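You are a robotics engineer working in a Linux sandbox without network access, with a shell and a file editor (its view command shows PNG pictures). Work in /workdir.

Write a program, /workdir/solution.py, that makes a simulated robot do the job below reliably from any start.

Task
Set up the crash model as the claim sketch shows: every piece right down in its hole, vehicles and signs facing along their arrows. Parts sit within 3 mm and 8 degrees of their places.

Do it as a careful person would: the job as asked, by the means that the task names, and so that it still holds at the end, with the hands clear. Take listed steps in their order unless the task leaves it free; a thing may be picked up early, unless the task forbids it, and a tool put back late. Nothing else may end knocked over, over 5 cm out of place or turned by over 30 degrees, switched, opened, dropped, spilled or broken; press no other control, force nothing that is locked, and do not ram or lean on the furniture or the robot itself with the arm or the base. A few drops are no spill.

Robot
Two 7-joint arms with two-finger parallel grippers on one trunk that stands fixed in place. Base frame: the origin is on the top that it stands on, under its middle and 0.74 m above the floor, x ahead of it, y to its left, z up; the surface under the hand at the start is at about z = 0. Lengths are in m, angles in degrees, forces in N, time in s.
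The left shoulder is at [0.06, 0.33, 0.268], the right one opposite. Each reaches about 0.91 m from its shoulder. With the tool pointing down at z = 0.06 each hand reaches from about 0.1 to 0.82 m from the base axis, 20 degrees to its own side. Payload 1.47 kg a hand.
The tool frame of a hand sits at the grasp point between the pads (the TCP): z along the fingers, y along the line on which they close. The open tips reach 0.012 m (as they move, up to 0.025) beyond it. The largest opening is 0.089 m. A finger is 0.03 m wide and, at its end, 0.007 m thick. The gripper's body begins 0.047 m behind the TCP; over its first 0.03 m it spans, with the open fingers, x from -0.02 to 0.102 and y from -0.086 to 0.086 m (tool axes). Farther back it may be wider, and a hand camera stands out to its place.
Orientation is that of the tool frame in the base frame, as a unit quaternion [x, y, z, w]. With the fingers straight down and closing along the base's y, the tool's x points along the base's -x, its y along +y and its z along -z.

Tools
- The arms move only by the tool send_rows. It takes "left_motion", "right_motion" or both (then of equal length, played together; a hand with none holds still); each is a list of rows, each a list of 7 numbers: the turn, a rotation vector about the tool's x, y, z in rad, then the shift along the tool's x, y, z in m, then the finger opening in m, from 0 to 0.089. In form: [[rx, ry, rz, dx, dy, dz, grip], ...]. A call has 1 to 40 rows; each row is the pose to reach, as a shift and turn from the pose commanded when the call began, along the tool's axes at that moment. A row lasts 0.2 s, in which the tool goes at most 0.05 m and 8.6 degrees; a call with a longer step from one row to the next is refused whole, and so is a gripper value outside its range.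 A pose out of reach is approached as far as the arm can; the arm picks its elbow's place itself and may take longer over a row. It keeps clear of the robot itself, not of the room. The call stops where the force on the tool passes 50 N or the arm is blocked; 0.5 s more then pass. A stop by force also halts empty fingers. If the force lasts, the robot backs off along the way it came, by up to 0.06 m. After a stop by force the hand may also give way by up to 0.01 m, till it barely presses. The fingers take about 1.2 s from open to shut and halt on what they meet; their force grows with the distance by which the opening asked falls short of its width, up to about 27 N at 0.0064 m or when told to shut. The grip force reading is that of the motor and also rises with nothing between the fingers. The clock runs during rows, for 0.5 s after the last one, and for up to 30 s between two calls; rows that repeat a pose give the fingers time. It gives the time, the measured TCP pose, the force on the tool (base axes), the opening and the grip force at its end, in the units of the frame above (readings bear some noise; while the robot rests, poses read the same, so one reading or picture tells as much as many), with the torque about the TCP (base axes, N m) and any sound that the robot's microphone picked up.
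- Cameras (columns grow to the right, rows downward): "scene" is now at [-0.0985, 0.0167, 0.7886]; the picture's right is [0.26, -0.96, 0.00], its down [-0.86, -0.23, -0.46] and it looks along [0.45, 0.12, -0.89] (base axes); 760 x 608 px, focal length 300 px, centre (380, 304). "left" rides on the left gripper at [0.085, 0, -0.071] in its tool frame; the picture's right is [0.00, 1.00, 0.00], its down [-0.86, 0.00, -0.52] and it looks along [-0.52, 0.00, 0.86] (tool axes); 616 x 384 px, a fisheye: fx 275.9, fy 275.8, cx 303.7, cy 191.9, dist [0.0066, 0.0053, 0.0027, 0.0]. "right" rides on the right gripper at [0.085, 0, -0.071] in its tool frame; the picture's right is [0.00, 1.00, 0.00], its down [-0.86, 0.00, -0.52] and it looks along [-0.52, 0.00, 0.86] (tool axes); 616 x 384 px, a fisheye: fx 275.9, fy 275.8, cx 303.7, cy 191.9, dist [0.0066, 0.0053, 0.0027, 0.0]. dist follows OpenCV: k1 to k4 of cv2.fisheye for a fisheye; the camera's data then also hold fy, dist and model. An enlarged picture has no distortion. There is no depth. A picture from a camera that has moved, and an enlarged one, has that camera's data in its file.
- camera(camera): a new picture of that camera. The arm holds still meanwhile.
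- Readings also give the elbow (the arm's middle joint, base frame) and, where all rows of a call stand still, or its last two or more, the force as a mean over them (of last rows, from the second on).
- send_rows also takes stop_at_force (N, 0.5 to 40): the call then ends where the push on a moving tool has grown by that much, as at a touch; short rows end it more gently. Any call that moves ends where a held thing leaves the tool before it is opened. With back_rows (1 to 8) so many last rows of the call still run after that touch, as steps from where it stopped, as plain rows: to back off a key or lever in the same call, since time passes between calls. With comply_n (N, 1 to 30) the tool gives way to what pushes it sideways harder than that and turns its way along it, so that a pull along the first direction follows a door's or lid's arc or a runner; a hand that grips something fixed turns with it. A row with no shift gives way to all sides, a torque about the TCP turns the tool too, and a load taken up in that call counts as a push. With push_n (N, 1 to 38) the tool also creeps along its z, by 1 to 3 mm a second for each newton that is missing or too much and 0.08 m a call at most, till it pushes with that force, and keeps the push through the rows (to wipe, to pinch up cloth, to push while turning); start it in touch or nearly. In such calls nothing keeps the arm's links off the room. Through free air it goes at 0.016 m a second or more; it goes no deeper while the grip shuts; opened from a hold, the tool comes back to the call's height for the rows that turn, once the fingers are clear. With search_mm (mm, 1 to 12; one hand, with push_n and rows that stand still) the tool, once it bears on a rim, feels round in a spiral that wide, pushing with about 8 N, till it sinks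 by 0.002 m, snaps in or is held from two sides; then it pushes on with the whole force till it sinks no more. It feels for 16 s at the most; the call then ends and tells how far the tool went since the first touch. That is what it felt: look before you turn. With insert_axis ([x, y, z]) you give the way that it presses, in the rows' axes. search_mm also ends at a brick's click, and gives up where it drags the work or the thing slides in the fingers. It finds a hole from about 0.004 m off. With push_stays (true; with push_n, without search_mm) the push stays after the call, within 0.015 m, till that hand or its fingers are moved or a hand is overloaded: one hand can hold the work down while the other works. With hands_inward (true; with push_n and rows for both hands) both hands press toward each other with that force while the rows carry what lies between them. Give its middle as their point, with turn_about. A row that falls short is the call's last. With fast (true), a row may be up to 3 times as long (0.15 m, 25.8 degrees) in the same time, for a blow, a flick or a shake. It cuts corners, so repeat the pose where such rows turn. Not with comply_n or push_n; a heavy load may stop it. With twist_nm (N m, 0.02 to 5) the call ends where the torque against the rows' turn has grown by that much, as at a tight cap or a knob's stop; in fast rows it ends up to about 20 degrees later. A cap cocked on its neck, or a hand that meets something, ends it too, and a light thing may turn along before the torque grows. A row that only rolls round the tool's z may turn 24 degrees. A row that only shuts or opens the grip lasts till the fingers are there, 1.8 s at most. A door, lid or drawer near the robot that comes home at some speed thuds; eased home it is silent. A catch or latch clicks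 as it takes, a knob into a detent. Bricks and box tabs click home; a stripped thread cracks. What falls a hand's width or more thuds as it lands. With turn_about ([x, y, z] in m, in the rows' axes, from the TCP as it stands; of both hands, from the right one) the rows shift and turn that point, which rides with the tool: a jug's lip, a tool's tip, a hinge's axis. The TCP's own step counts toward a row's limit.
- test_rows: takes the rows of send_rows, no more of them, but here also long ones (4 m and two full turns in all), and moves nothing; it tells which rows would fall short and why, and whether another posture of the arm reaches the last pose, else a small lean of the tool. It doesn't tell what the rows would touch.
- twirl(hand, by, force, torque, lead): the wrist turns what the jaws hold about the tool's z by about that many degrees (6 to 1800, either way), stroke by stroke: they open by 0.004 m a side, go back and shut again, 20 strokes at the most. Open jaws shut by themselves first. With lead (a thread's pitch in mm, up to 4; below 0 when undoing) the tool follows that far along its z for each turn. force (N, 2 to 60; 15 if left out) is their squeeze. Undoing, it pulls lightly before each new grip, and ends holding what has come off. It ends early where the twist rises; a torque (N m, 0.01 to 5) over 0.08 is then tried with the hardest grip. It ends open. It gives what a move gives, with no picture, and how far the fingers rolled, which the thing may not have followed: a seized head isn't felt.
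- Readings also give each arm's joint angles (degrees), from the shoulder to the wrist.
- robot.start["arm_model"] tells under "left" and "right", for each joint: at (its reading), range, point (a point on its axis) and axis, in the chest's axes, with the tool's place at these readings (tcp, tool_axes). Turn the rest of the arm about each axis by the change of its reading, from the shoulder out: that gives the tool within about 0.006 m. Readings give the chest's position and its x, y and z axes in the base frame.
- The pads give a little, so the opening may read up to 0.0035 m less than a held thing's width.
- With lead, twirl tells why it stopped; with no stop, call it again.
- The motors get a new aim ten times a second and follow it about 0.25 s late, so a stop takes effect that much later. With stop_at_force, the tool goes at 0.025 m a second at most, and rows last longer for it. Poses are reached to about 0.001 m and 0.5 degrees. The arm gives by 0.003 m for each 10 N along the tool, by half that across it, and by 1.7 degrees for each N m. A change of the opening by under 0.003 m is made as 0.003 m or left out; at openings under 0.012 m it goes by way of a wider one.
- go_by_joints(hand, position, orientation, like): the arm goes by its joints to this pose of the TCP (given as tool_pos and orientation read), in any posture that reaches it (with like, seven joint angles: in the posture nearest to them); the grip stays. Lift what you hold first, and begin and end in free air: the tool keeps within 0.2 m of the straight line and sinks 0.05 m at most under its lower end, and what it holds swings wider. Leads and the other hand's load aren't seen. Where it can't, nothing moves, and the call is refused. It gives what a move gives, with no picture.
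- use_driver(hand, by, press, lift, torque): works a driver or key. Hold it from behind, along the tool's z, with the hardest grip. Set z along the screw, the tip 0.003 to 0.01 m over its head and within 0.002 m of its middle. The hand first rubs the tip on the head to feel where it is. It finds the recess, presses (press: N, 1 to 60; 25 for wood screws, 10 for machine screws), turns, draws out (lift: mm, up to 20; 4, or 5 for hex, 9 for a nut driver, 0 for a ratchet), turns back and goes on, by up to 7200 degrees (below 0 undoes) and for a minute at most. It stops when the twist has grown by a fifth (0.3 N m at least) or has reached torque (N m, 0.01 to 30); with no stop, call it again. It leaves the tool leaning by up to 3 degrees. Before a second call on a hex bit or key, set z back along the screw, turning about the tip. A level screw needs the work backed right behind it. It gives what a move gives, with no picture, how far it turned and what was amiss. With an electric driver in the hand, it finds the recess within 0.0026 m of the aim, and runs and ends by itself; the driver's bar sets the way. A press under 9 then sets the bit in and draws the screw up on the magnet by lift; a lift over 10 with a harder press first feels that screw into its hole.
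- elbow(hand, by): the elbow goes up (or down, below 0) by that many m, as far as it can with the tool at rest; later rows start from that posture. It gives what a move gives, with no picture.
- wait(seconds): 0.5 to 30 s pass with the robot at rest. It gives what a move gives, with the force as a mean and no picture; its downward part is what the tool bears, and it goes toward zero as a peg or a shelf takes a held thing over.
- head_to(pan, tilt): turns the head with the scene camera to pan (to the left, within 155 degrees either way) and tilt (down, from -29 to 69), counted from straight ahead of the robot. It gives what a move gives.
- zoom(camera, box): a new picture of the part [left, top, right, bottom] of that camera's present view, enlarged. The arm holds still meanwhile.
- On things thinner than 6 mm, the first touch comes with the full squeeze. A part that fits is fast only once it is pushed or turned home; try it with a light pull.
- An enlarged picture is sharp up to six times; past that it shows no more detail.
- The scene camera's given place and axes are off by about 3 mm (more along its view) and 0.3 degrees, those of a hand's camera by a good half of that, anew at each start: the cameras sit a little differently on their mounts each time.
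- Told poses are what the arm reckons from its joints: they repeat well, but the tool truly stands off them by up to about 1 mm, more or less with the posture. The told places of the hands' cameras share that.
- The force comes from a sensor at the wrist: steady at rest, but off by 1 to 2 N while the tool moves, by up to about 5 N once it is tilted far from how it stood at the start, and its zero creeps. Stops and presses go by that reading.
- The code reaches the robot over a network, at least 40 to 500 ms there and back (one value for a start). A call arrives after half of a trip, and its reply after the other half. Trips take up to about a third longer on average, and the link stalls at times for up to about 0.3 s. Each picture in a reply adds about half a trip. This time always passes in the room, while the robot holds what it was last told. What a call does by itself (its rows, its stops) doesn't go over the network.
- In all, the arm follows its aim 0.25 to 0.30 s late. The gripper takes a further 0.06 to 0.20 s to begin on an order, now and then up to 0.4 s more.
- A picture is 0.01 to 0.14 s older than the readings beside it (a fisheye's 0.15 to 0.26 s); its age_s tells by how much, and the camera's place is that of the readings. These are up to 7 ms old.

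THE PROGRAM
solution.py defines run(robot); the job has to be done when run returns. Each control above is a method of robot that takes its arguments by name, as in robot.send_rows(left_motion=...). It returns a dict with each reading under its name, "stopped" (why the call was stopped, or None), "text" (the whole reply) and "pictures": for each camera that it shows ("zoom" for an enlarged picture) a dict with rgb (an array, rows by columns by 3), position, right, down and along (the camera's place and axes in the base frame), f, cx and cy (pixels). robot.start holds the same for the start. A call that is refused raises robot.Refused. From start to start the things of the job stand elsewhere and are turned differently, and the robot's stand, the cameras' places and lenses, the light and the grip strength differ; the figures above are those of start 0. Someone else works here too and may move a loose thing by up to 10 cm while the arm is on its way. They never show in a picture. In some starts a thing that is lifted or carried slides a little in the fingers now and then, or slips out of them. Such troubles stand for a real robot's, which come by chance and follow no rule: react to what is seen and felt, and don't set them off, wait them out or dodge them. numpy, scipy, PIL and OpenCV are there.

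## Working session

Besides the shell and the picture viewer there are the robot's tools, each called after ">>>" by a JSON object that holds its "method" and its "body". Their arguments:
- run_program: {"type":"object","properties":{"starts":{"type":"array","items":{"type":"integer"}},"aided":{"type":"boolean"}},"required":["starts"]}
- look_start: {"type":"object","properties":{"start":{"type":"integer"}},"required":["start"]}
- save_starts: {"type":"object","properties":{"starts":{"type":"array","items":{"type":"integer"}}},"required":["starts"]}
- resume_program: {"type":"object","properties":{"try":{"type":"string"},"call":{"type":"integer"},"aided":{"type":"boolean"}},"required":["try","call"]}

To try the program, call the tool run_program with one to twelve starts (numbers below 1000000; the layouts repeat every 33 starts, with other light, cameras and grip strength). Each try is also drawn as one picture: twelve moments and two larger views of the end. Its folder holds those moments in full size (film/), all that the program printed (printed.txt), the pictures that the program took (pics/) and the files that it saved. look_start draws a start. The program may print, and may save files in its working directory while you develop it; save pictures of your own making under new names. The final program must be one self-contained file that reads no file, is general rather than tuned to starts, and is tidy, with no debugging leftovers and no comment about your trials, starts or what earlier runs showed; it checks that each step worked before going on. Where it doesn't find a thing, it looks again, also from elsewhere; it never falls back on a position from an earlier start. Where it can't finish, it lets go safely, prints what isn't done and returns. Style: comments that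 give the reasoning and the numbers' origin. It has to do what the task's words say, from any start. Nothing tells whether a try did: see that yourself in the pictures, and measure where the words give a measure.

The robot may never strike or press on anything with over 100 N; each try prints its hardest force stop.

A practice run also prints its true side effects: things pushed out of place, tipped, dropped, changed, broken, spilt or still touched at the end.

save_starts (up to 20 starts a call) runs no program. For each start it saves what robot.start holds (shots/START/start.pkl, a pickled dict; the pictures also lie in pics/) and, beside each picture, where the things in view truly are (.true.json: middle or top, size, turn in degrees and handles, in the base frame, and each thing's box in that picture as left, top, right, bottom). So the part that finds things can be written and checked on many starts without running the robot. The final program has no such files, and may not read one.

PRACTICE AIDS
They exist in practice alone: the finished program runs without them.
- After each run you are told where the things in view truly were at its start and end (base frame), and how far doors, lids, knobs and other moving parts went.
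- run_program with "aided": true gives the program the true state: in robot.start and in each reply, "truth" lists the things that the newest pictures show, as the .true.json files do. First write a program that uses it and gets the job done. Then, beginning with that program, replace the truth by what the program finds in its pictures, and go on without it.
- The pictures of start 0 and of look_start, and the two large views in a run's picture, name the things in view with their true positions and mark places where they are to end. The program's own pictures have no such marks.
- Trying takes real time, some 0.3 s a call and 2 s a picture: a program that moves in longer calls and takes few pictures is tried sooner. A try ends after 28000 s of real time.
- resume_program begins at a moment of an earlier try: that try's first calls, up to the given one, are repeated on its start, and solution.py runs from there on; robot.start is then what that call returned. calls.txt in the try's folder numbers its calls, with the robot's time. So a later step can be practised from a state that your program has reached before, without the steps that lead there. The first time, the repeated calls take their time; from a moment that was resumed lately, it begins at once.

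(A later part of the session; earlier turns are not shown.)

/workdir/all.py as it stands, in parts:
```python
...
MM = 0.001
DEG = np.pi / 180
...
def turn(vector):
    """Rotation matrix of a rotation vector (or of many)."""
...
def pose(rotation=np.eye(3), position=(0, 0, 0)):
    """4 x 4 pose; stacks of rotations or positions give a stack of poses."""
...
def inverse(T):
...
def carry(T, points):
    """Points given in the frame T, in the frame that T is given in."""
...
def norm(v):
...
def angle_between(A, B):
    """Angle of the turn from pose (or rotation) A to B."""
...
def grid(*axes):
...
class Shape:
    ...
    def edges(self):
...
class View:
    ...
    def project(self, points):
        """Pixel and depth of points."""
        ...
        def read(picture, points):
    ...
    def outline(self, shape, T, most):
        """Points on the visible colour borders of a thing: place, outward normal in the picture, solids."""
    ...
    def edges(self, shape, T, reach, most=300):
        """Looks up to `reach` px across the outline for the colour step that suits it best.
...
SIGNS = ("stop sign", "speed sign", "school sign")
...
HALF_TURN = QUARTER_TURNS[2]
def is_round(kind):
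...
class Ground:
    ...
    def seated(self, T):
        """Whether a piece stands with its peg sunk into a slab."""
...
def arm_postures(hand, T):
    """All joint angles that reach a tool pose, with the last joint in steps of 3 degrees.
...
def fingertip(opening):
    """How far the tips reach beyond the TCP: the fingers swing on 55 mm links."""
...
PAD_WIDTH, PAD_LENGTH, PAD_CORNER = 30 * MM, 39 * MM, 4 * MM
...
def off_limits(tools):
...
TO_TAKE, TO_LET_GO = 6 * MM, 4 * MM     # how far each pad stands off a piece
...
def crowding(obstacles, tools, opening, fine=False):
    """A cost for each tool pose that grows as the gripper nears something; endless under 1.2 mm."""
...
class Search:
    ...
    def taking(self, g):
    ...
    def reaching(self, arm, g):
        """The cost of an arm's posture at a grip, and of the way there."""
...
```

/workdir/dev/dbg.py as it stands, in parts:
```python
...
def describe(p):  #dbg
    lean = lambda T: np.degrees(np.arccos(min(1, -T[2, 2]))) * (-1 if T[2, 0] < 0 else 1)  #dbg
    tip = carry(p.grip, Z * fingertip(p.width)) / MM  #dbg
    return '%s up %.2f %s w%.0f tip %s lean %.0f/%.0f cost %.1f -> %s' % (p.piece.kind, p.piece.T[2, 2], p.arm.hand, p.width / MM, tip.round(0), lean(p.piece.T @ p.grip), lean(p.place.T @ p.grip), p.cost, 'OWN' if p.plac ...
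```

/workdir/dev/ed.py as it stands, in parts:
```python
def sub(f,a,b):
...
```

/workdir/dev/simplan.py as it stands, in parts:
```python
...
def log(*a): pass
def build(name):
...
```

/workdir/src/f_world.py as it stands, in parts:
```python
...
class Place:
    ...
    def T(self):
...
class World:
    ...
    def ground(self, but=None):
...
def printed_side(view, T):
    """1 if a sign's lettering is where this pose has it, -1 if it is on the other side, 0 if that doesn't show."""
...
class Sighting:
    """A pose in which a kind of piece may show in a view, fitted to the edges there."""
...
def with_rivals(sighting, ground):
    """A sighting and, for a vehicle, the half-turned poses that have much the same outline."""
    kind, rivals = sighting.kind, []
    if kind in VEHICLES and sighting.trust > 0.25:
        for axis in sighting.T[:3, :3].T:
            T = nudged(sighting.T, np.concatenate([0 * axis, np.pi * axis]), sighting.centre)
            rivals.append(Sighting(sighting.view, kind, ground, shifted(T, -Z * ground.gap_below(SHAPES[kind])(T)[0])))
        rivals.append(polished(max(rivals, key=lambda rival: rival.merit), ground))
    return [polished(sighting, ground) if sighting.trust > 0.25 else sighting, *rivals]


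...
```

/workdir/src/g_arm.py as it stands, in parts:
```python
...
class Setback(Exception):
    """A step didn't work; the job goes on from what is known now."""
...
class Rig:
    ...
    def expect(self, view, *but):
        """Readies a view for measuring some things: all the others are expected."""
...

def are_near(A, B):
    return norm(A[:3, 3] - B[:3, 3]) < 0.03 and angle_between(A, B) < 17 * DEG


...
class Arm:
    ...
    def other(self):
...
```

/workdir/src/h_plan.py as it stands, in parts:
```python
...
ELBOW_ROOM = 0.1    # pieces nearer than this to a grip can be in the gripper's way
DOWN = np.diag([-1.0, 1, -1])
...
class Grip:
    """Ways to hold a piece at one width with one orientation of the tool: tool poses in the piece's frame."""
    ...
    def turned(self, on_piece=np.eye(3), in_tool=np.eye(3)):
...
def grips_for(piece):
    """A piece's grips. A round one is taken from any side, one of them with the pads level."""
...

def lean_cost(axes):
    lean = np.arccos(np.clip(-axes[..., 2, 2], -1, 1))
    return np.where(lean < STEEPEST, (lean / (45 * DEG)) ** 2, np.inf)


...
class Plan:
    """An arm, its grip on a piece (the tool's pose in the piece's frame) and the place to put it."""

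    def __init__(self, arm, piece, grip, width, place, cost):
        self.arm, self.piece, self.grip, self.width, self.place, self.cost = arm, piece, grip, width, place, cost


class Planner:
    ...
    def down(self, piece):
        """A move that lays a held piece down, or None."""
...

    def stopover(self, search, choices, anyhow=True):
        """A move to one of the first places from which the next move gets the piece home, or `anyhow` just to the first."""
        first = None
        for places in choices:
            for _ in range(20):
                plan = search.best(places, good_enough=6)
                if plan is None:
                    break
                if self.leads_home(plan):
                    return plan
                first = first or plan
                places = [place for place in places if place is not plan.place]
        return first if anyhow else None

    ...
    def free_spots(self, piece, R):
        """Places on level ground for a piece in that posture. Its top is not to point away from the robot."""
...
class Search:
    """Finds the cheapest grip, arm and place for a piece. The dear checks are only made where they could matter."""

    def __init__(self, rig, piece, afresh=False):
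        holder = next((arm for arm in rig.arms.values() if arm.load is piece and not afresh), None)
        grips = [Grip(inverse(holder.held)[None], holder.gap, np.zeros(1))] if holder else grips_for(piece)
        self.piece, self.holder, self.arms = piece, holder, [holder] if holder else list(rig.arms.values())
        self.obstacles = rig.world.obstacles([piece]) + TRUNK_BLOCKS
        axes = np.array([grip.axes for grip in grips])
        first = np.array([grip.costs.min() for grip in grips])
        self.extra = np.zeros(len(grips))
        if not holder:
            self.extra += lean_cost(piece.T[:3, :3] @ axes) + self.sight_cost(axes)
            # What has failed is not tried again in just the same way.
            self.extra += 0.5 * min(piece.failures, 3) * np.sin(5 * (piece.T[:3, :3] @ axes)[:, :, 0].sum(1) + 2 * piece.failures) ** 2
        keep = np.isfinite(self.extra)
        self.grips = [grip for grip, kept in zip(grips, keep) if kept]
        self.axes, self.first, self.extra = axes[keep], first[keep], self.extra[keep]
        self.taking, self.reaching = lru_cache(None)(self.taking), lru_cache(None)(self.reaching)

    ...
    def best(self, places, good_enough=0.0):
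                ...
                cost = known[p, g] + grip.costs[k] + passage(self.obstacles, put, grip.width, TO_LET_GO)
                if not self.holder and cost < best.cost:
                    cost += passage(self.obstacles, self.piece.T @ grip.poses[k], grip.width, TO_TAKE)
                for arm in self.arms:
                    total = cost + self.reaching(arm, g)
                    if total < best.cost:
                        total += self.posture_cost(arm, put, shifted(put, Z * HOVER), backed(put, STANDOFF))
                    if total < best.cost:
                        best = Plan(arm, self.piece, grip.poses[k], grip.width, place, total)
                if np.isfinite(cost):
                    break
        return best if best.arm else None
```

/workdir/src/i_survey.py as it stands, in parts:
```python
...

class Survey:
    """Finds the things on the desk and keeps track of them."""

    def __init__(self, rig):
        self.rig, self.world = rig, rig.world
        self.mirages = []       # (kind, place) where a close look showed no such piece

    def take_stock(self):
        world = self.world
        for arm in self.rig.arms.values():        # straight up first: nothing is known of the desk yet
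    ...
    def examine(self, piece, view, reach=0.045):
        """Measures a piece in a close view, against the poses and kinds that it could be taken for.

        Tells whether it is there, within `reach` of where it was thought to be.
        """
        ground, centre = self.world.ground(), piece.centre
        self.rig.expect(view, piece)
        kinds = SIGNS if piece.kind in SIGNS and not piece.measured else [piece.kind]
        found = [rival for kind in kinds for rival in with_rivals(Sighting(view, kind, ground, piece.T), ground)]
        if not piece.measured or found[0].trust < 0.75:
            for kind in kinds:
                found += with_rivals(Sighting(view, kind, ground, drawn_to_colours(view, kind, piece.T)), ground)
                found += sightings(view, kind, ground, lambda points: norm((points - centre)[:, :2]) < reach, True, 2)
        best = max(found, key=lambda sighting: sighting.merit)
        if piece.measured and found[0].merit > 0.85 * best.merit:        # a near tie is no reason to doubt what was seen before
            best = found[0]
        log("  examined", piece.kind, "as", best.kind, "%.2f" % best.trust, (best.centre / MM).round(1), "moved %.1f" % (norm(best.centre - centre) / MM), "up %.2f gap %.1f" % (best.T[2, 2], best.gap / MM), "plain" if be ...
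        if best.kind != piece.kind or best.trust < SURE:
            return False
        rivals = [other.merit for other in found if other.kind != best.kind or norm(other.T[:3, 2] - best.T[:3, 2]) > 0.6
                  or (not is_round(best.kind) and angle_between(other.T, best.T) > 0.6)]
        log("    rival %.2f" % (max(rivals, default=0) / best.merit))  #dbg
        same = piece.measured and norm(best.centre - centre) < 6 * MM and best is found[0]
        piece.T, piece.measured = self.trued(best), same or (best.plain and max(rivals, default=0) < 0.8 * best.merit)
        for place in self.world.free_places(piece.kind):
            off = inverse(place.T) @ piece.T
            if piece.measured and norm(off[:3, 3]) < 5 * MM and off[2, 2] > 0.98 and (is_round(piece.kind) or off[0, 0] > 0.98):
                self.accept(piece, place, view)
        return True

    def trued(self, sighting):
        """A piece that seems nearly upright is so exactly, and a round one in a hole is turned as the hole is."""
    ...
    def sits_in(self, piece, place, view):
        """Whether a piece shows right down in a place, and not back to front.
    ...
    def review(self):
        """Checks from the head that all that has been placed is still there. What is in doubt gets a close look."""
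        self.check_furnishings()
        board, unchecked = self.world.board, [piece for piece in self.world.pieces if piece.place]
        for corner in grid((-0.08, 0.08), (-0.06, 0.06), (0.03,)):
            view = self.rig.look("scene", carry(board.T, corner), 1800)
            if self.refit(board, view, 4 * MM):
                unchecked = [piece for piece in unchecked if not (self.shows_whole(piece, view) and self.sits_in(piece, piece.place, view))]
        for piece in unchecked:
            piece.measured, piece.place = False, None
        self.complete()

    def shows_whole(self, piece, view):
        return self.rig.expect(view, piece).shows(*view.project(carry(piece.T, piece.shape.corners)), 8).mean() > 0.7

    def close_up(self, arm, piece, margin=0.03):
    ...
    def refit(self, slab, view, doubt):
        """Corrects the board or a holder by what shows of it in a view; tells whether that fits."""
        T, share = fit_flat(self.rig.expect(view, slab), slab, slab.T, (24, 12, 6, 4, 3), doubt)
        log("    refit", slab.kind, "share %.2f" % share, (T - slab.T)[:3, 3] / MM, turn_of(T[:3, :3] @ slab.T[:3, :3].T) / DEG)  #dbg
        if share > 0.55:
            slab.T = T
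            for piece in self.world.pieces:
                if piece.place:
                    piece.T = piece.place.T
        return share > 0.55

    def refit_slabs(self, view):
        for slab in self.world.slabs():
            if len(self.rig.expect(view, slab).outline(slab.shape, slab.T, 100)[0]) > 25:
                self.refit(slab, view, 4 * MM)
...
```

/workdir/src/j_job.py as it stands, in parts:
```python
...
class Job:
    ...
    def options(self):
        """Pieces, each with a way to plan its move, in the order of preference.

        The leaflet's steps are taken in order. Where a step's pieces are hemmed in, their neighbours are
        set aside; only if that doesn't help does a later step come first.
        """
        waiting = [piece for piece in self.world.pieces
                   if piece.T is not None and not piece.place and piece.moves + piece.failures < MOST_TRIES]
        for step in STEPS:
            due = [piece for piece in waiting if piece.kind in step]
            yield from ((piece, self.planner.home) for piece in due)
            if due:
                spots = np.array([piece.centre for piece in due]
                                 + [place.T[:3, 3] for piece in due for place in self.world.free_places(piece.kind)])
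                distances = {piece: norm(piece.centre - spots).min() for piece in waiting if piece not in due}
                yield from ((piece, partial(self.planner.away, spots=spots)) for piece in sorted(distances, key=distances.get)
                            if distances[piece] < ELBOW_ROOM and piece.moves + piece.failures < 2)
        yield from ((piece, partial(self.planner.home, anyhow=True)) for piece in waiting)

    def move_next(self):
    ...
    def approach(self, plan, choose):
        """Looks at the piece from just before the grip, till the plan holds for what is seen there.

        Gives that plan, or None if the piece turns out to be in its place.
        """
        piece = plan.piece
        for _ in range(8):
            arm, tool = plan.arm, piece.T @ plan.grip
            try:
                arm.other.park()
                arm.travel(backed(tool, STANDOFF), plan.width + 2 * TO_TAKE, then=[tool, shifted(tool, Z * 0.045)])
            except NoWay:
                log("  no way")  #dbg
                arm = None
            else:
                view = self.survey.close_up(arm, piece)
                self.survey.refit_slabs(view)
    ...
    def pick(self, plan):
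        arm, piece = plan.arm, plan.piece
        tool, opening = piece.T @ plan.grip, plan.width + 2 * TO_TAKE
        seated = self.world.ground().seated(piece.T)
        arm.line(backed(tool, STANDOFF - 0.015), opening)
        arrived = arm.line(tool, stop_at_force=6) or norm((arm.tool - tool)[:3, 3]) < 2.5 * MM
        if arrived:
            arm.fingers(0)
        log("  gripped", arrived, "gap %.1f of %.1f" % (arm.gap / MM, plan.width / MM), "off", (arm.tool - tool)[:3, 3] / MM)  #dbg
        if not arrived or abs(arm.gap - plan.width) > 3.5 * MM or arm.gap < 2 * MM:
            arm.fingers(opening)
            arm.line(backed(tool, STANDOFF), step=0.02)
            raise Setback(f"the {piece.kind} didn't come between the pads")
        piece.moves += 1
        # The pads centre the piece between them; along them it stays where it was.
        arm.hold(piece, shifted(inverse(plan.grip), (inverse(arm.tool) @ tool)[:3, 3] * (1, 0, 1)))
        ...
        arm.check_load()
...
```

```bash
cd /workdir; sed -n 655,690p runs/017_start4/log.txt | cut -c1-170; sed -n 776,812p runs/017_start4/log.txt | cut -c1-190
```

```text
[164]       truth: err [-27.6   1.9  24.9] yaw -83 tilt 4/95 z 0.025
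[166] no plan for car
[166] MOVE school sign up 1.00 left w5 tip [ 0. -2. 40.] lean -7/-10 cost 2.1 -> OWN t=775
[166]   posture off [-36.   4.  41.   0. -18.   0.  12.] links 100 mm
[166]   picture 129 left t=786
[166]     refit board share 0.79 [1.6  0.49 0.02] [ 0.03 -0.04 -0.11]
[166]     refit holder share 0.61 [ 0.01  0.13 -0.02] [-0.04  0.    0.05]
[169]   examined school sign as school sign 0.51 [413.8 -97.6  43.2] moved 36.1 up -0.71 gap -0.0 plain
[169]     rival 0.53
[169]       truth: err [ 7.8 -0.6 18.2] yaw -170 tilt 135/95 z 0.025
[170]   replan school sign up -0.71 left w14 tip [-0.  0. 13.] lean 27/-20 cost 5.8 -> flat [-1.  0.  0.]
[170]   posture off [-32.  24.  57.  -2. -45.   6.  26.] links 75 mm
[170]   picture 130 left t=798
[170]     refit board share 0.97 [-1.76 -0.36  0.16] [-0.06 -0.24  0.04]
[170]     refit holder share 0.92 [-0.3  -0.14  0.12] [ 0.72 -0.14  0.06]
[170]   examined school sign as school sign 0.79 [403.7 -97.8  24.8] moved 21.0 up -0.09 gap -0.2 plain
[170]     rival 0.00
[170]       truth: err [-2.3 -0.8 -0.2] yaw -172 tilt 95/95 z 0.025
[175]   replan school sign up -0.09 left w14 tip [-1.  0. 15.] lean 15/16 cost 6.2 -> flat [-1.   0.  -0.1]
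[175]   posture off [-34.   3.  36.  -1. -14.   4.   9.] links 100 mm
[175]   picture 131 left t=812
[175]     refit board share 0.86 [ 2.3  -0.1   0.05] [-0.1   0.04  0.02]
[175]     refit holder share 0.63 [ 2.2  -0.53 -0.07] [-0.45  0.14  0.12]
[175]   examined school sign as school sign 0.87 [405.8 -97.8  24.4] moved 2.2 up -0.10 gap -0.5 plain
[175]     rival 0.00
[175]       truth: err [-0.2 -0.8 -0.6] yaw 173 tilt 96/95 z 0.025
[175]   replan school sign up -0.10 left w14 tip [ 2.  0. 14.] lean 4/6 cost 6.0 -> flat [-1.   0.  -0.1]
[175]   gripped True gap 14.0 of 14.0 off [ 0.12 -0.12 -0.21]
[175]   picture 132 left t=822
[175]   in hand: share 0.74 moved [-0.25  0.18 -0.14] [0.   0.14 0.65]
[175]       truth: err [ 0.  -0.3 -0.3] yaw 173 tilt 95/95 z 0.07
[176]   put school sign up -0.09 left w14 tip [ 2.  0. 14.] lean 5/6 cost 1.5 -> flat [-1.   0.  -0.1]
[176]   stopped: send_rows stopped in row 7 (left hand): the held thing left the tool; the commanded pose is now the measured one
[176]   missed by 98.0 mm 41.8 deg [ 18.  31.  49. 110. -32.  51.  35.]
[176] SETBACK Setback('the school sign slipped out') 
[176]   posture off [ 4. -0. -3.  0. -1. -0.  2.] links 100 mm
[216] no plan for car
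[216] MOVE school sign up -0.07 right w5 tip [-5.  0. 17.] lean -44/50 cost 18.9 -> OWN t=949
[216]   posture off [-27.  -2.  16.   0.   8.   1. -11.] links 100 mm
[216]   posture off [ 73.  61. -72.   7. -32. -74.  36.] links -6 mm
[216]   bearings left [-2.1  0.5 -1.1] 0.4 deg
[216]   picture 156 right t=963
[217]     refit board share 0.82 [-0.35 -2.5  -1.47] [ 0.19 -0.23 -0.02]
[217]     refit holder share 0.78 [ 0.62 -3.18 -0.38] [-0.26 -0.02 -0.31]
[217]     refit holder share 0.98 [ 7.68 -6.46 -0.55] [-0.54 -0.07 -0.63]
[217]   examined school sign as school sign 0.83 [ 240.3 -220.4   21.8] moved 1.6 up -0.07 gap -0.9 plain
[217]     rival 0.00
[217]       truth: err [-0.7 -2.4 -1.2] yaw -135 tilt 94/94 z 0.023
[218]   replan school sign up -0.07 left w14 tip [-1.  0. 15.] lean 17/16 cost 8.2 -> flat [-1.   0.  -0.1]
[218]   posture off [13. -0. -8. -0. -4.  0.  5.] links 100 mm
[218]   posture off [-52.  11.  53.   0. -39.   1.  27.] links 100 mm
[218]   bearings left [-3.01  1.17 -0.64] 0.4 deg
[218]   picture 157 left t=976
[218]     refit holder share 0.88 [-0.32  3.32  0.32] [0.14 0.15 0.43]
[218]   examined school sign as school sign 0.94 [ 240.2 -219.6   22.9] moved 1.4 up -0.08 gap -0.3 plain
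[218]     rival 0.00
[218]       truth: err [-0.8 -1.6 -0.1] yaw -137 tilt 94/94 z 0.023
[218]   replan school sign up -0.08 right w5 tip [-6.  0. 11.] lean -44/50 cost 24.2 -> OWN
[218]   posture off [-1. -1.  1.  0.  0. -0. -0.] links 100 mm
[218]   posture off [ 59.  48. -57.   5. -25. -54.  26.] links 12 mm
[218]   bearings left [-2.6 -0.7  0.2] 0.3 deg
[218]   picture 158 right t=989
[218]     refit board share 0.82 [ 0.06 -0.05  0.06] [ 0.01 -0.01  0.  ]
[218]     refit holder share 0.80 [ 0.44 -3.24 -0.35] [-0.11 -0.17 -0.39]
[218]     refit holder share 0.97 [-0.03 -3.45  0.15] [0.14 0.02 0.05]
[218]   examined school sign as school sign 0.84 [ 240.4 -220.3   21.7] moved 1.4 up -0.07 gap -1.0 plain
[218]     rival 0.00
[218]       truth: err [-0.6 -2.3 -1.3] yaw -136 tilt 94/94 z 0.023
[220]   replan school sign up -0.07 left w14 tip [-1.  0. 15.] lean 16/16 cost 8.3 -> flat [-1.   0.  -0.1]
[220]   posture off [ 3. -0. -2. -0. -1.  0.  1.] links 100 mm
[220]   posture off [-44.   7.  44.  -0. -28.  -0.  20.] links 100 mm
[220]   bearings left [ 1.42 -1.3   3.53] 0.4 deg
[220]   picture 159 left t=1002
```

```bash
cd /workdir; grep -h "posture off" runs/01[67]_start*/log.txt | awk '{n=$(NF-1); b=n<0?"<0":n<10?"<10":n<20?"<20":n<40?"<40":"more"; c[b]++} END{for(k in c) print k,c[k]}'; grep -n -B1 -A2 "links -\?[0-9] mm\|links -\?1[0-9] mm" runs/01[67]_start*/log.txt | grep "posture off\|picture" | cut -c1-130 | head -50
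```

```text
more 993
<0 2
<10 2
<20 8
<40 38
runs/016_start22/log.txt:237:[91]   posture off [-37.   4.  38.  -1.  -8.   6.   5.] links 9 mm
runs/016_start22/log.txt-239-[92]   picture 59 left t=269
runs/016_start6/log.txt:650:[199]   posture off [ 5. -0. -5. -0.  3.  0. -3.] links 13 mm
runs/016_start6/log.txt-652-[199]   picture 130 left t=836
runs/017_start2/log.txt:444:[120]   posture off [   8. -141.  -60.   12.   62.  165.  -54.] links 16 mm
runs/017_start2/log.txt-445-[120]   picture 125 left t=530
runs/017_start2/log.txt-800-[158]   posture off [-11.  -0.   7.  -1.   3.   1.  -4.] links 100 mm
runs/017_start2/log.txt:801:[158]   posture off [-36.   1.  37.  -2. -11.  11.   8.] links 11 mm
runs/017_start2/log.txt-803-[158]   picture 181 right t=1042
runs/017_start3/log.txt:76:[45]   posture off [-72. -31.  44.  -3.  39.  16. -42.] links 12 mm
runs/017_start3/log.txt-77-[45]   picture 21 left t=126
runs/017_start3/log.txt-78-[45]   posture off [ 32.  -2. -19.  -1. -10.   1.  13.] links 100 mm
runs/017_start4/log.txt-778-[216]   posture off [-27.  -2.  16.   0.   8.   1. -11.] links 100 mm
runs/017_start4/log.txt:779:[216]   posture off [ 73.  61. -72.   7. -32. -74.  36.] links -6 mm
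runs/017_start4/log.txt-781-[216]   picture 156 right t=963
runs/017_start4/log.txt-798-[218]   posture off [-1. -1.  1.  0.  0. -0. -0.] links 100 mm
runs/017_start4/log.txt:799:[218]   posture off [ 59.  48. -57.   5. -25. -54.  26.] links 12 mm
runs/017_start4/log.txt-801-[218]   picture 158 right t=989
runs/017_start4/log.txt-818-[220]   posture off [10. -0. -6. -0. -3.  1.  4.] links 100 mm
runs/017_start4/log.txt:819:[220]   posture off [ 52.  48. -50.   5. -22. -53.  25.] links 15 mm
runs/017_start4/log.txt-821-[220]   picture 160 right t=1014
runs/017_start4/log.txt-838-[221]   posture off [ 16.  -0. -10.  -0.  -5.   0.   6.] links 100 mm
runs/017_start4/log.txt:839:[221]   posture off [ 43.  45. -41.   5. -19. -48.  22.] links 16 mm
runs/017_start4/log.txt-841-[222]   picture 162 right t=1042
runs/017_start5/log.txt-76-[43]   picture 20 left t=100
runs/017_start5/log.txt:77:[44]   posture off [-61.  -6.  54.  -0.  19.   1. -15.] links 19 mm
runs/017_start5/log.txt-78-[44]   picture 21 left t=107
runs/017_start5/log.txt-79-[44]   posture off [ 63. -17. -50.  -1. -25.   4.  23.] links 100 mm
runs/017_start5/log.txt:478:[112]   posture off [ 50.  -2. -49.  -1.   7.   4.  -7.] links 9 mm
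runs/017_start5/log.txt-479-[113]   picture 98 right t=637
```

```bash
cd /workdir; sed -n 60,206p src/a_geom.py
```

```text
def shifted(T, shift):
    return pose(T[..., :3, :3], T[..., :3, 3] + shift)


def nudged(T, step, centre):
    """T turned by step[3:] about the point `centre`, then shifted by step[:3]."""
    R = turn(step[..., 3:])
    return pose(R @ T[:3, :3], R @ (T[:3, 3] - centre) + centre + step[..., :3])


def norm(v):
    return np.linalg.norm(v, axis=-1)


def unit(v):
    v = np.asarray(v, float)
    return v / np.maximum(norm(v), 1e-12)[..., None]


def angle_between(A, B):
    """Angle of the turn from pose (or rotation) A to B."""
    trace = (A[..., :3, :3] * B[..., :3, :3]).sum((-1, -2))
    return np.arccos(np.clip((trace - 1) / 2, -1, 1))


def yaw_of(T):
    return np.arctan2(T[1, 0], T[0, 0])


def frame_along(z):
    """Some rotation whose z axis is z."""
    x = unit(np.cross(X if abs(z[0]) < 0.9 else Y, z))
    return np.column_stack([x, np.cross(z, x), z])


def sphere(count):
    """Evenly spread directions (a Fibonacci spiral)."""
    k = np.arange(count) + 0.5
    z, around = 1 - 2 * k / count, k * np.pi * (3 - 5 ** 0.5)
    return np.column_stack([np.sqrt(1 - z * z) * np.cos(around), np.sqrt(1 - z * z) * np.sin(around), z])


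def grid(*axes):
    return np.stack(np.meshgrid(*axes, indexing="ij"), -1).reshape(-1, len(axes))


# ---------------------------------------------------------------- shapes

DIRECTIONS = sphere(200)


class Solid:
    """The convex hull of some points (mm), in one colour."""

    def __init__(self, colour, points):
        self.colour = COLOUR_INDEX[colour]
        self.hull = ConvexHull(np.asarray(points, float) * MM)
        self.corners = self.hull.points[self.hull.vertices]
        _, distinct = np.unique(np.round(self.hull.equations, 5) + 0.0, axis=0, return_index=True)
        self.planes = self.hull.equations[distinct].astype(np.float32)

    def enter(self, origin, rays):
        """How far along each ray the solid is entered; inf where it is missed."""
        normals = self.planes[:, :3]
        outside = normals @ np.atleast_2d(origin).astype(np.float32).T + self.planes[:, 3:]
        closing = -normals @ np.atleast_2d(rays).astype(np.float32).T
        closing[np.abs(closing) < 1e-9] = -1e-9
        t = outside / closing
        near = np.where(closing > 0, t, 0).max(0)
        far = np.where(closing < 0, t, np.inf).min(0)
        return np.where(near < far, near, np.inf)

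    def edge_points(self, pitch):
        """Rows of: point on an edge, the edge's direction, the normals of its two faces."""
        hull, rows = self.hull, []
        normals = hull.equations[:, :3]
        for face, k in product(range(len(normals)), range(3)):
            other = hull.neighbors[face, k]
            if other > face and normals[face] @ normals[other] < 0.99999:
                a, b = hull.points[np.delete(hull.simplices[face], k)]
                count = int(norm(b - a) / pitch + 0.6)
                rest = [*unit(b - a), *normals[face], *normals[other]]
                rows += [[*(a + (b - a) * (i + 0.5) / count), *rest] for i in range(count)]
        return np.array(rows).reshape(-1, 12)


class Shape:
    """A rigid thing: a list of (colour, points), and the spacing (mm) at which edges are read."""

    def __init__(self, parts, pitch=1.0):
        self.solids = [Solid(*part) for part in parts]
        self.pitch = pitch * MM
        self.colours = np.array([solid.colour for solid in self.solids] + [UNKNOWN])
        corners = np.vstack([solid.corners for solid in self.solids])
        self.corners = corners[ConvexHull(corners).vertices]
        self.centre = (corners.min(0) + corners.max(0)) / 2
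        self.radius = norm(self.corners - self.centre).max()
        self.aspects = {}

    def cast(self, origin, rays):
        """Distance to the first solid along each ray, and its index (-1: none)."""
        t = np.array([solid.enter(origin, rays) for solid in self.solids])
        nearest = t.min(0)
        return nearest, np.where(np.isfinite(nearest), t.argmin(0), -1)

    @cached_property
    def edges(self):
        rows = [solid.edge_points(self.pitch) for solid in self.solids]
        return np.vstack(rows), np.repeat(np.arange(len(rows)), [len(r) for r in rows])

    def aspect(self, index, count=120):
        """What shows from DIRECTIONS[index]: evenly spread points, their colours, the whole area."""
        if index not in self.aspects:
            frame = frame_along(DIRECTIONS[index])
            flat = self.corners @ frame
            low, high = flat.min(0), flat.max(0)
            k = np.arange(5 * count)[:, None]
            spread = (0.5 + k * [0.7548777, 0.5698403]) % 1        # the R2 low-discrepancy sequence
            start = np.column_stack([low[:2] + spread * (high - low)[:2], np.full(len(k), high[2] + MM)]) @ frame.T
            t, which = self.cast(start, -DIRECTIONS[index])
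            hits = np.flatnonzero(which >= 0)
            area = np.prod((high - low)[:2]) * len(hits) / len(k)
            hits = np.resize(hits, count)
            self.aspects[index] = start[hits] - t[hits, None] * DIRECTIONS[index], self.colours[which[hits]], area
        return self.aspects[index]


def box(xs, ys, zs):
    return grid(xs, ys, zs)


def prism(outline, ys):
    """An outline in x and z, drawn out along y."""
    return np.array([(x, y, z) for x, z in outline for y in ys], float)


def lathe(*rings, sides=20):
    """A round part about z from (radius, height) pairs."""
    around = (np.arange(sides) + 0.5) * 2 * np.pi / sides
    return np.array([(r * np.cos(a), r * np.sin(a), z) for r, z in rings for a in around])


def bevelled(points, by):
    low, high = points.min(0), points.max(0)
    core = (low + high) / 2 + (points - (low + high) / 2) * (1 - 2 * by / (high - low))
    return np.vstack([core + sign * by * axis for axis in (X, Y, Z) for sign in (1, -1)])
```

```bash
cd /workdir; python - <<'E'
exec(open('dev/ed.py').read())
sub('f_world.py','''    """A sighting and, for a vehicle, the half-turned poses that have much the same outline."""
    kind, rivals = sighting.kind, []
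''','''    """A sighting and, for a vehicle or a sign seen edge on, the half-turned poses that have much the same outline."""
    kind, rivals = sighting.kind, []
    if not sighting.plain:
        rivals.append(Sighting(sighting.view, kind, ground, sighting.T @ HALF_TURN))
''')
sub('i_survey.py','''        best = max(found, key=lambda sighting: sighting.merit)
        if piece.measured and found[0].merit > 0.85 * best.merit:        # a near tie is no reason to doubt what was seen before
            best = found[0]
''','''        # A near tie is no reason to doubt what was seen before.
        as_before = [other for other in found if piece.measured and alike(other, piece) and norm(other.centre - centre) < 0.01]
        best = max(found, key=lambda sighting: sighting.merit * (1.2 if sighting in as_before else 1))
''')
sub('i_survey.py','''        rivals = [other.merit for other in found if other.kind != best.kind or norm(other.T[:3, 2] - best.T[:3, 2]) > 0.6
                  or (not is_round(best.kind) and angle_between(other.T, best.T) > 0.6)]
''','''        rivals = [other.merit for other in found if not alike(other, best)]
''')
sub('i_survey.py','''        same = piece.measured and norm(best.centre - centre) < 6 * MM and best is found[0]
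        piece.T, piece.measured = self.trued(best), same or (best.plain and max(rivals, default=0) < 0.8 * best.merit)
''','''        piece.T = self.trued(best)
        piece.measured = best in as_before or (best.plain and max(rivals, default=0) < 0.8 * best.merit)
''')
sub('i_survey.py','''class Survey:
''','''def alike(a, b):
    """Whether two pieces or sightings agree in kind and, to about 35 degrees, in stance and heading."""
    return a.kind == b.kind and (norm(a.T[:3, 2] - b.T[:3, 2]) if is_round(a.kind) else angle_between(a.T, b.T)) < 0.6


class Survey:
''')
sub('i_survey.py','''                unchecked = [piece for piece in unchecked if not (self.shows_whole(piece, view) and self.sits_in(piece, piece.place, view))]
''','''                unchecked = [piece for piece in unchecked
                             if not (self.shows_well(piece, view) and self.sits_in(piece, piece.place, view))]
''')
sub('i_survey.py','''    def shows_whole(self, piece, view):
        return self.rig.expect(view, piece).shows(*view.project(carry(piece.T, piece.shape.corners)), 8).mean() > 0.7
''','''    def shows_well(self, piece, view):
        """Whether a view shows most of a piece and, of a sign, which side is its face."""
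        shows = self.rig.expect(view, piece).shows(*view.project(carry(piece.T, piece.shape.corners)), 8)
        return shows.mean() > 0.7 and (piece.kind not in SIGNS or printed_side(view, piece.T) > 0)
''')
sub('h_plan.py','''def lean_cost(axes):''','''def rough_grips(piece):
    """Any ways to get level pads round a piece. It turns to them as they shut, and then is held somehow.

    That works the better the more of it comes well between them, and the less it has to turn.
    """
    shape, skin = piece.shape, piece.shape.edges[0][:, :3]
    skin = skin[::len(skin) // 600 + 1] - shape.centre
    offsets = grid(np.arange(-40, 41, 4), np.arange(-20, 31, 2.5)) * MM
    grips = []
    for yaw, lean in grid(np.arange(0, 180, 15), np.arange(-60, 61, 15)) * DEG:
        axes = piece.T[:3, :3].T @ turn(Z * yaw) @ turn(Y * lean) @ DOWN
        along, across, ahead = (skin @ axes).T
        deep = offsets[:, 1:] - ahead
        inset = np.minimum(PAD_WIDTH / 2 - np.abs(along - offsets[:, :1]), deep)
        met, held = inset > -2 * MM, (inset > 4 * MM) & (deep < PAD_LENGTH)
        stops, holds = (np.array([np.where(part, side * across, -1).max(1) for side in (1, -1)]) for part in (met, held))
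        usable = (held.mean(1) > 0.1) & (holds.sum(0) > 0.7 * stops.sum(0)) & (deep.max(1) < 0.06) & (stops.sum(0) < 0.075)
        widths = np.ceil(stops.sum(0) / (3 * MM)) * 3 * MM
        for width in np.unique(widths[usable]):
            which = usable & (widths == width)
            tcp = np.column_stack([offsets[:, 0], (stops[0] - stops[1]) / 2, offsets[:, 1] - fingertip(width)])[which]
            grips.append(Grip(pose(axes, shape.centre + tcp @ axes.T), width, width / 0.015 - 2 * np.log(held[which].mean(1))))
    return grips + [grip.turned(in_tool=HALF_TURN[:3, :3]) for grip in grips]


def lean_cost(axes):''')
sub('h_plan.py','''    """An arm, its grip on a piece (the tool's pose in the piece's frame) and the place to put it."""

    def __init__(self, arm, piece, grip, width, place, cost):
        self.arm, self.piece, self.grip, self.width, self.place, self.cost = arm, piece, grip, width, place, cost
''','''    """An arm, its grip on a piece (the tool's pose in the piece's frame) and the place to put it."""

    def __init__(self, arm, piece, grip, width, place, cost, rough=False):
        self.arm, self.piece, self.grip, self.width, self.place, self.cost = arm, piece, grip, width, place, cost
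        self.rough = rough
''')
sub('h_plan.py','''    def stopover(self, search''','''    def haul(self, piece):
        """A move out of a tight spot in a rough grip, which only allows setting the piece down as it was; or None."""
        return Search(self.rig, piece, rough=True).best(self.free_spots(piece, piece.T[:3, :3]), good_enough=8)

    def is_hemmed_in(self, piece):
        return not self.world.ground().seated(piece.T) and self.down(piece) is None

    def stopover(self, search''')
sub('h_plan.py','''    def __init__(self, rig, piece, afresh=False):
        holder = next((arm for arm in rig.arms.values() if arm.load is piece and not afresh), None)
        grips = [Grip(inverse(holder.held)[None], holder.gap, np.zeros(1))] if holder else grips_for(piece)
        self.piece, self.holder, self.arms = piece, holder, [holder] if holder else list(rig.arms.values())
''','''    def __init__(self, rig, piece, afresh=False, rough=False):
        holder = next((arm for arm in rig.arms.values() if arm.load is piece and not afresh), None)
        if holder:
            grips = [Grip(inverse(holder.held)[None], holder.gap, np.zeros(1))]
        else:
            grips = rough_grips(piece) if rough else grips_for(piece)
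        self.piece, self.rough = piece, rough
        self.holder, self.arms = holder, [holder] if holder else list(rig.arms.values())
''')
sub('h_plan.py','''grip.width, place, total)''','''grip.width, place, total, self.rough)''')
sub('j_job.py','''        The leaflet's steps are taken in order. Where a step's pieces are hemmed in, their neighbours are
        set aside; only if that doesn't help does a later step come first.''','''        The leaflet's steps are taken in order. Where a step's pieces are hemmed in, their neighbours are
        set aside or they are hauled out; only if that doesn't help does a later step come first.''')
sub('j_job.py','''                            if distances[piece] < ELBOW_ROOM and piece.moves + piece.failures < 2)
''','''                            if distances[piece] < ELBOW_ROOM and piece.moves + piece.failures < 2)
                yield from ((piece, self.planner.haul) for piece in due if self.planner.is_hemmed_in(piece))
''')
sub('j_job.py','''        for _ in range(8):
            arm, tool = plan.arm, piece.T @ plan.grip
            try:''','''        for attempt in range(8):
            arm, tool = plan.arm, piece.T @ plan.grip
            try:''')
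sub('j_job.py','''                if piece.place:
                    return None
            plan = choose(piece)''','''                if piece.place:
                    return None
                if not piece.measured and piece.failures < 2:
                    raise Setback(f"the {piece.kind} has to be seen from another side")
                if attempt > 1 and are_near(tool, piece.T @ plan.grip, 0.12):        # each look may favour the other plan
                    return plan
            plan = choose(piece)''')
sub('g_arm.py','''def are_near(A, B):
    return norm(A[:3, 3] - B[:3, 3]) < 0.03 and angle_between(A, B) < 17 * DEG''','''def are_near(A, B, scale=1.0):
    return norm(A[:3, 3] - B[:3, 3]) < 0.03 * scale and angle_between(A, B) < 17 * DEG * scale''')
sub('j_job.py','''        if not arrived or abs(arm.gap - plan.width) > 3.5 * MM or arm.gap < 2 * MM:''','''        if not arrived or arm.gap < 2 * MM or (abs(arm.gap - plan.width) > 3.5 * MM and not plan.rough):''')
sub('j_job.py','''        piece.moves += 1
''','''        piece.moves, piece.measured = piece.moves + 1, piece.measured and not plan.rough
''')
E
sed -i "s/'OWN' if p.place.kind/'ROUGH' if p.rough else 'OWN' if p.place.kind/" dev/dbg.py
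(python dev/simplan.py 4 25 > /tmp/a.txt 2>&1 &  python dev/simplan.py 28 3 > /tmp/b.txt 2>&1; wait); cat /tmp/a.txt /tmp/b.txt
```

```text
w_4 17 moves ok 69s [no car] (99) car up 0.93 right w54 tip [-3.  7. 10.] lean -30/-30 cost 10.2 -> ROUGH;
w_25 14 moves LEFT [('tree', array([  17., -245.,   15.]))] 15s [no tree]
w_28 18 moves ok 82s (103) car up 1.00 left w68 tip [ 0. 18. 14.] lean 50/50 cost 13.4 -> OWN; [no barrel]
w_3 19 moves ok 27s (94) car up 1.00 right w68 tip [ 0.  1. 15.] lean 60/60 cost 12.8 -> hole; (108) pickup up 1.00 left w24 tip [-12.   0.  23.] lean -30/-30 cost 4.3 -> OWN; (199) van up -0.10 right w72 tip [ 0. -1. 18.] lean -36/60 cost 14.3 -> OWN; [no barrel]
```

```bash
cd /workdir; cat > dev/t44.py <<'E'
exec(open('/workdir/dev/simplan.py').read().split('if __name__')[0])
job=build('w_25'); w=job.world
p=min(w.pieces,key=lambda p:norm(p.centre-(0.017,-0.245,0.015))); print(p.kind,p.T.round(2))
for o in w.pieces: 
    if norm(o.centre-p.centre)<0.2: print(o.kind,(o.centre*1000).round())
for rough in (False,True):
    s=Search(job.rig,p,rough=rough); n=0; lim=0; cr=0; ok=[]
    for g,grip in enumerate(s.grips):
        tools=p.T@grip.poses
        c=crowding(s.obstacles,tools,grip.width+2*TO_TAKE); o=off_limits(tools)
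        cr+=np.isfinite(c).any(); lim+=(~o).any()
        if np.isfinite(s.taking(g)).any():
            T=tools[np.argmin(s.taking(g))]
            ok.append((round(grip.width*1000),T[:3,2].round(2),T[:3,0].round(1),[round(s.reaching(a,g),1) for a in s.arms],[len(arm_postures(a.hand,T)) for a in s.arms]))
    print(rough,len(s.grips),'uncrowded',cr,'in limits',lim,'both',len(ok))
    for o in ok[::max(1,len(ok)//14)]: print('  ',o)
E
python dev/t44.py; grep -h '"model tree"' -A8 shots/25/pics/000_scene.true.json | tr -d '\n ' | cut -c1-500
```

```text
tree [[ 0.34  0.    0.94 -0.01]
 [ 0.    1.    0.   -0.24]
 [-0.94  0.    0.34  0.01]
 [ 0.    0.    0.    1.  ]]
barrel [ 162. -259.   16.]
tree [  17. -245.   15.]
False 251 uncrowded 30 in limits 25 both 0
True 1050 uncrowded 136 in limits 156 both 75
   (39, array([-0.18, -0.68, -0.71]), array([-0.2, -0.7,  0.7]), [np.float64(2.1), inf], [266, 148])
   (66, array([-0.  , -0.71, -0.71]), array([-0. , -0.7,  0.7]), [inf, inf], [283, 139])
   (42, array([ 0.18, -0.68, -0.71]), array([ 0.2, -0.7,  0.7]), [inf, inf], [278, 142])
   (63, array([ 0.22, -0.84, -0.5 ]), array([ 0.1, -0.5,  0.9]), [inf, inf], [227, 144])
   (39, array([ 0.43, -0.75, -0.5 ]), array([ 0.2, -0.4,  0.9]), [inf, inf], [246, 147])
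   (45, array([ 0.5 , -0.5 , -0.71]), array([ 0.5, -0.5,  0.7]), [inf, inf], [161, 151])
   (48, array([ 0.61, -0.61, -0.5 ]), array([ 0.4, -0.4,  0.9]), [inf, inf], [147, 138])
   (39, array([-0.07, -0.25, -0.97]), array([ 0.2,  0.9, -0.3]), [inf, inf], [116, 84])
   (39, array([-0.18, -0.68, -0.71]), array([ 0.2,  0.7, -0.7]), [np.float64(2.5), np.float64(2.1)], [274, 159])
   (69, array([-0.  , -0.5 , -0.87]), array([ 0. ,  0.9, -0.5]), [inf, inf], [214, 135])
   (42, array([ 0.13, -0.48, -0.87]), array([-0.2,  0.8, -0.5]), [inf, inf], [180, 129])
   (39, array([ 0.18, -0.68, -0.71]), array([-0.2,  0.7, -0.7]), [inf, inf], [282, 158])
   (39, array([ 0.25, -0.43, -0.87]), array([-0.4,  0.8, -0.5]), [inf, inf], [149, 118])
   (51, array([ 0.35, -0.61, -0.71]), array([-0.4,  0.6, -0.7]), [inf, inf], [301, 168])
   (51, array([ 0.35, -0.35, -0.87]), array([-0.6,  0.6, -0.5]), [inf, inf], [132, 125])
{"time_s":0.0,"things":[{"name":"modelpickup","centre":[0.43,-0.442,0.018],"size":[0.074,0.028,0.036],"yaw":-97.0,"tilt":0,"foot_top_z":[0.0,0.036],"box":[505,232,532,245]},{"name":"modelcar","centre":[0.255,0.305,0.025],"size":[0.068,0.028,0.032],"yaw":-90.0,"tilt":0,"foot_top_z":[0.009,0.041],"box":[250,291,277,304]},{"name":"modelbus","centre":[0.161,0.205,0.022],"size":[0.088,0.028,0.043],"yaw":-97.0,"tilt":16,"foot_top_z":[-0.011,0.054],"box":[278,322,315,336]},{"name":"modelvan","centre":[
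```

```bash
cd /workdir && ls && wc -l src/*.py && ls runs | tail -50 && cat dev/t44.py && cat dev/simplan.py
```

```text
__pycache__
all.py
dev
pics
runs
shots
solution.py
src
src_bak1
src_bak2
src_bak3
src_bak4
start0
v
   206 src/a_geom.py
   169 src/b_shapes.py
   266 src/c_vision.py
   130 src/d_find.py
   137 src/e_body.py
   351 src/f_world.py
   331 src/g_arm.py
   328 src/h_plan.py
   370 src/i_survey.py
   284 src/j_job.py
    14 src/z_run.py
  2586 total
016_start22
016_start27
016_start6
017_start0
017_start19
017_start2
017_start27
017_start3
017_start4
017_start5
018_start4
mock_011_start27_0
mock_011_start6_2
mock_012_start1_0
mock_012_start22_1
mock_012_start26_3
mock_012_start31_4
w_0
w_1
w_10
w_11
w_12
w_13
w_14
w_15
w_16
w_17
w_18
w_19
w_2
w_20
w_21
w_22
w_23
w_24
w_25
w_26
w_27
w_28
w_29
w_3
w_30
w_31
w_32
w_4
w_5
w_6
w_7
w_8
w_9
exec(open('/workdir/dev/simplan.py').read().split('if __name__')[0])
job=build('w_25'); w=job.world
p=min(w.pieces,key=lambda p:norm(p.centre-(0.017,-0.245,0.015))); print(p.kind,p.T.round(2))
for o in w.pieces: 
    if norm(o.centre-p.centre)<0.2: print(o.kind,(o.centre*1000).round())
for rough in (False,True):
    s=Search(job.rig,p,rough=rough); n=0; lim=0; cr=0; ok=[]
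    for g,grip in enumerate(s.grips):
        tools=p.T@grip.poses
        c=crowding(s.obstacles,tools,grip.width+2*TO_TAKE); o=off_limits(tools)
        cr+=np.isfinite(c).any(); lim+=(~o).any()
        if np.isfinite(s.taking(g)).any():
            T=tools[np.argmin(s.taking(g))]
            ok.append((round(grip.width*1000),T[:3,2].round(2),T[:3,0].round(1),[round(s.reaching(a,g),1) for a in s.arms],[len(arm_postures(a.hand,T)) for a in s.arms]))
    print(rough,len(s.grips),'uncrowded',cr,'in limits',lim,'both',len(ok))
    for o in ok[::max(1,len(ok)//14)]: print('  ',o)
exec(open('/workdir/dev/lib.py').read())
exec([l for l in open('/workdir/dev/dbg.py').read().split('def describe')][1].join(['def describe','']))
def log(*a): pass
def build(name):
    W=pickle.load(open('/workdir/runs/%s/world.pkl'%name,'rb')); st=dict(pickle.load(open('/workdir/shots/0/start.pkl','rb')))
    job=Job(FakeRobot(st)); w=job.world
    for t,(k,T) in zip([w.board,*w.holders,w.sketch,w.leaflet,*w.pieces],W['things']): t.T=T; t.measured=True
    w.middle=w.board.T[1,3]; w.places=[Place(w.board,T,k) for h,T,k in W['places']]
    for h,a in job.rig.arms.items():
        P=a.parking_pose; job.rig.state.update({h+'_tool_pos':P[:3,3],h+'_orientation':Rotation.from_matrix(P[:3,:3]).as_quat(),h+'_joint angles':np.degrees(a.parking_posture)}); a.aim=P
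    return job
def sim(name,verbose=False):
    job=build(name); w=job.world; t=time.time(); out=[]; n=0
    while True:
        for piece,choose in job.options():
            p=choose(piece)
            if p: break
            out.append('[no %s]'%piece.kind) if '[no %s]'%piece.kind not in out else None
        else: break
        n+=1; near=np.hypot(piece.centre[0]-0.07,abs(piece.centre[1])-0.33)
        if verbose or p.cost>12 or near<0.112: out.append('(%.0f) '%(near*1000)+describe(p)+';')
        piece.T=p.place.T; piece.moves+=1; piece.place=p.place.drawn if p.place.kind else None
    print(name,n,'moves','LEFT %s'%[(p.kind,(p.centre*1000).round()) for p in w.pieces if not p.place] if any(not p.place for p in w.pieces) else 'ok','%.0fs'%(time.time()-t),*out,flush=True)
if __name__=='__main__':
    for a in sys.argv[1:]: sim('w_'+a)
```

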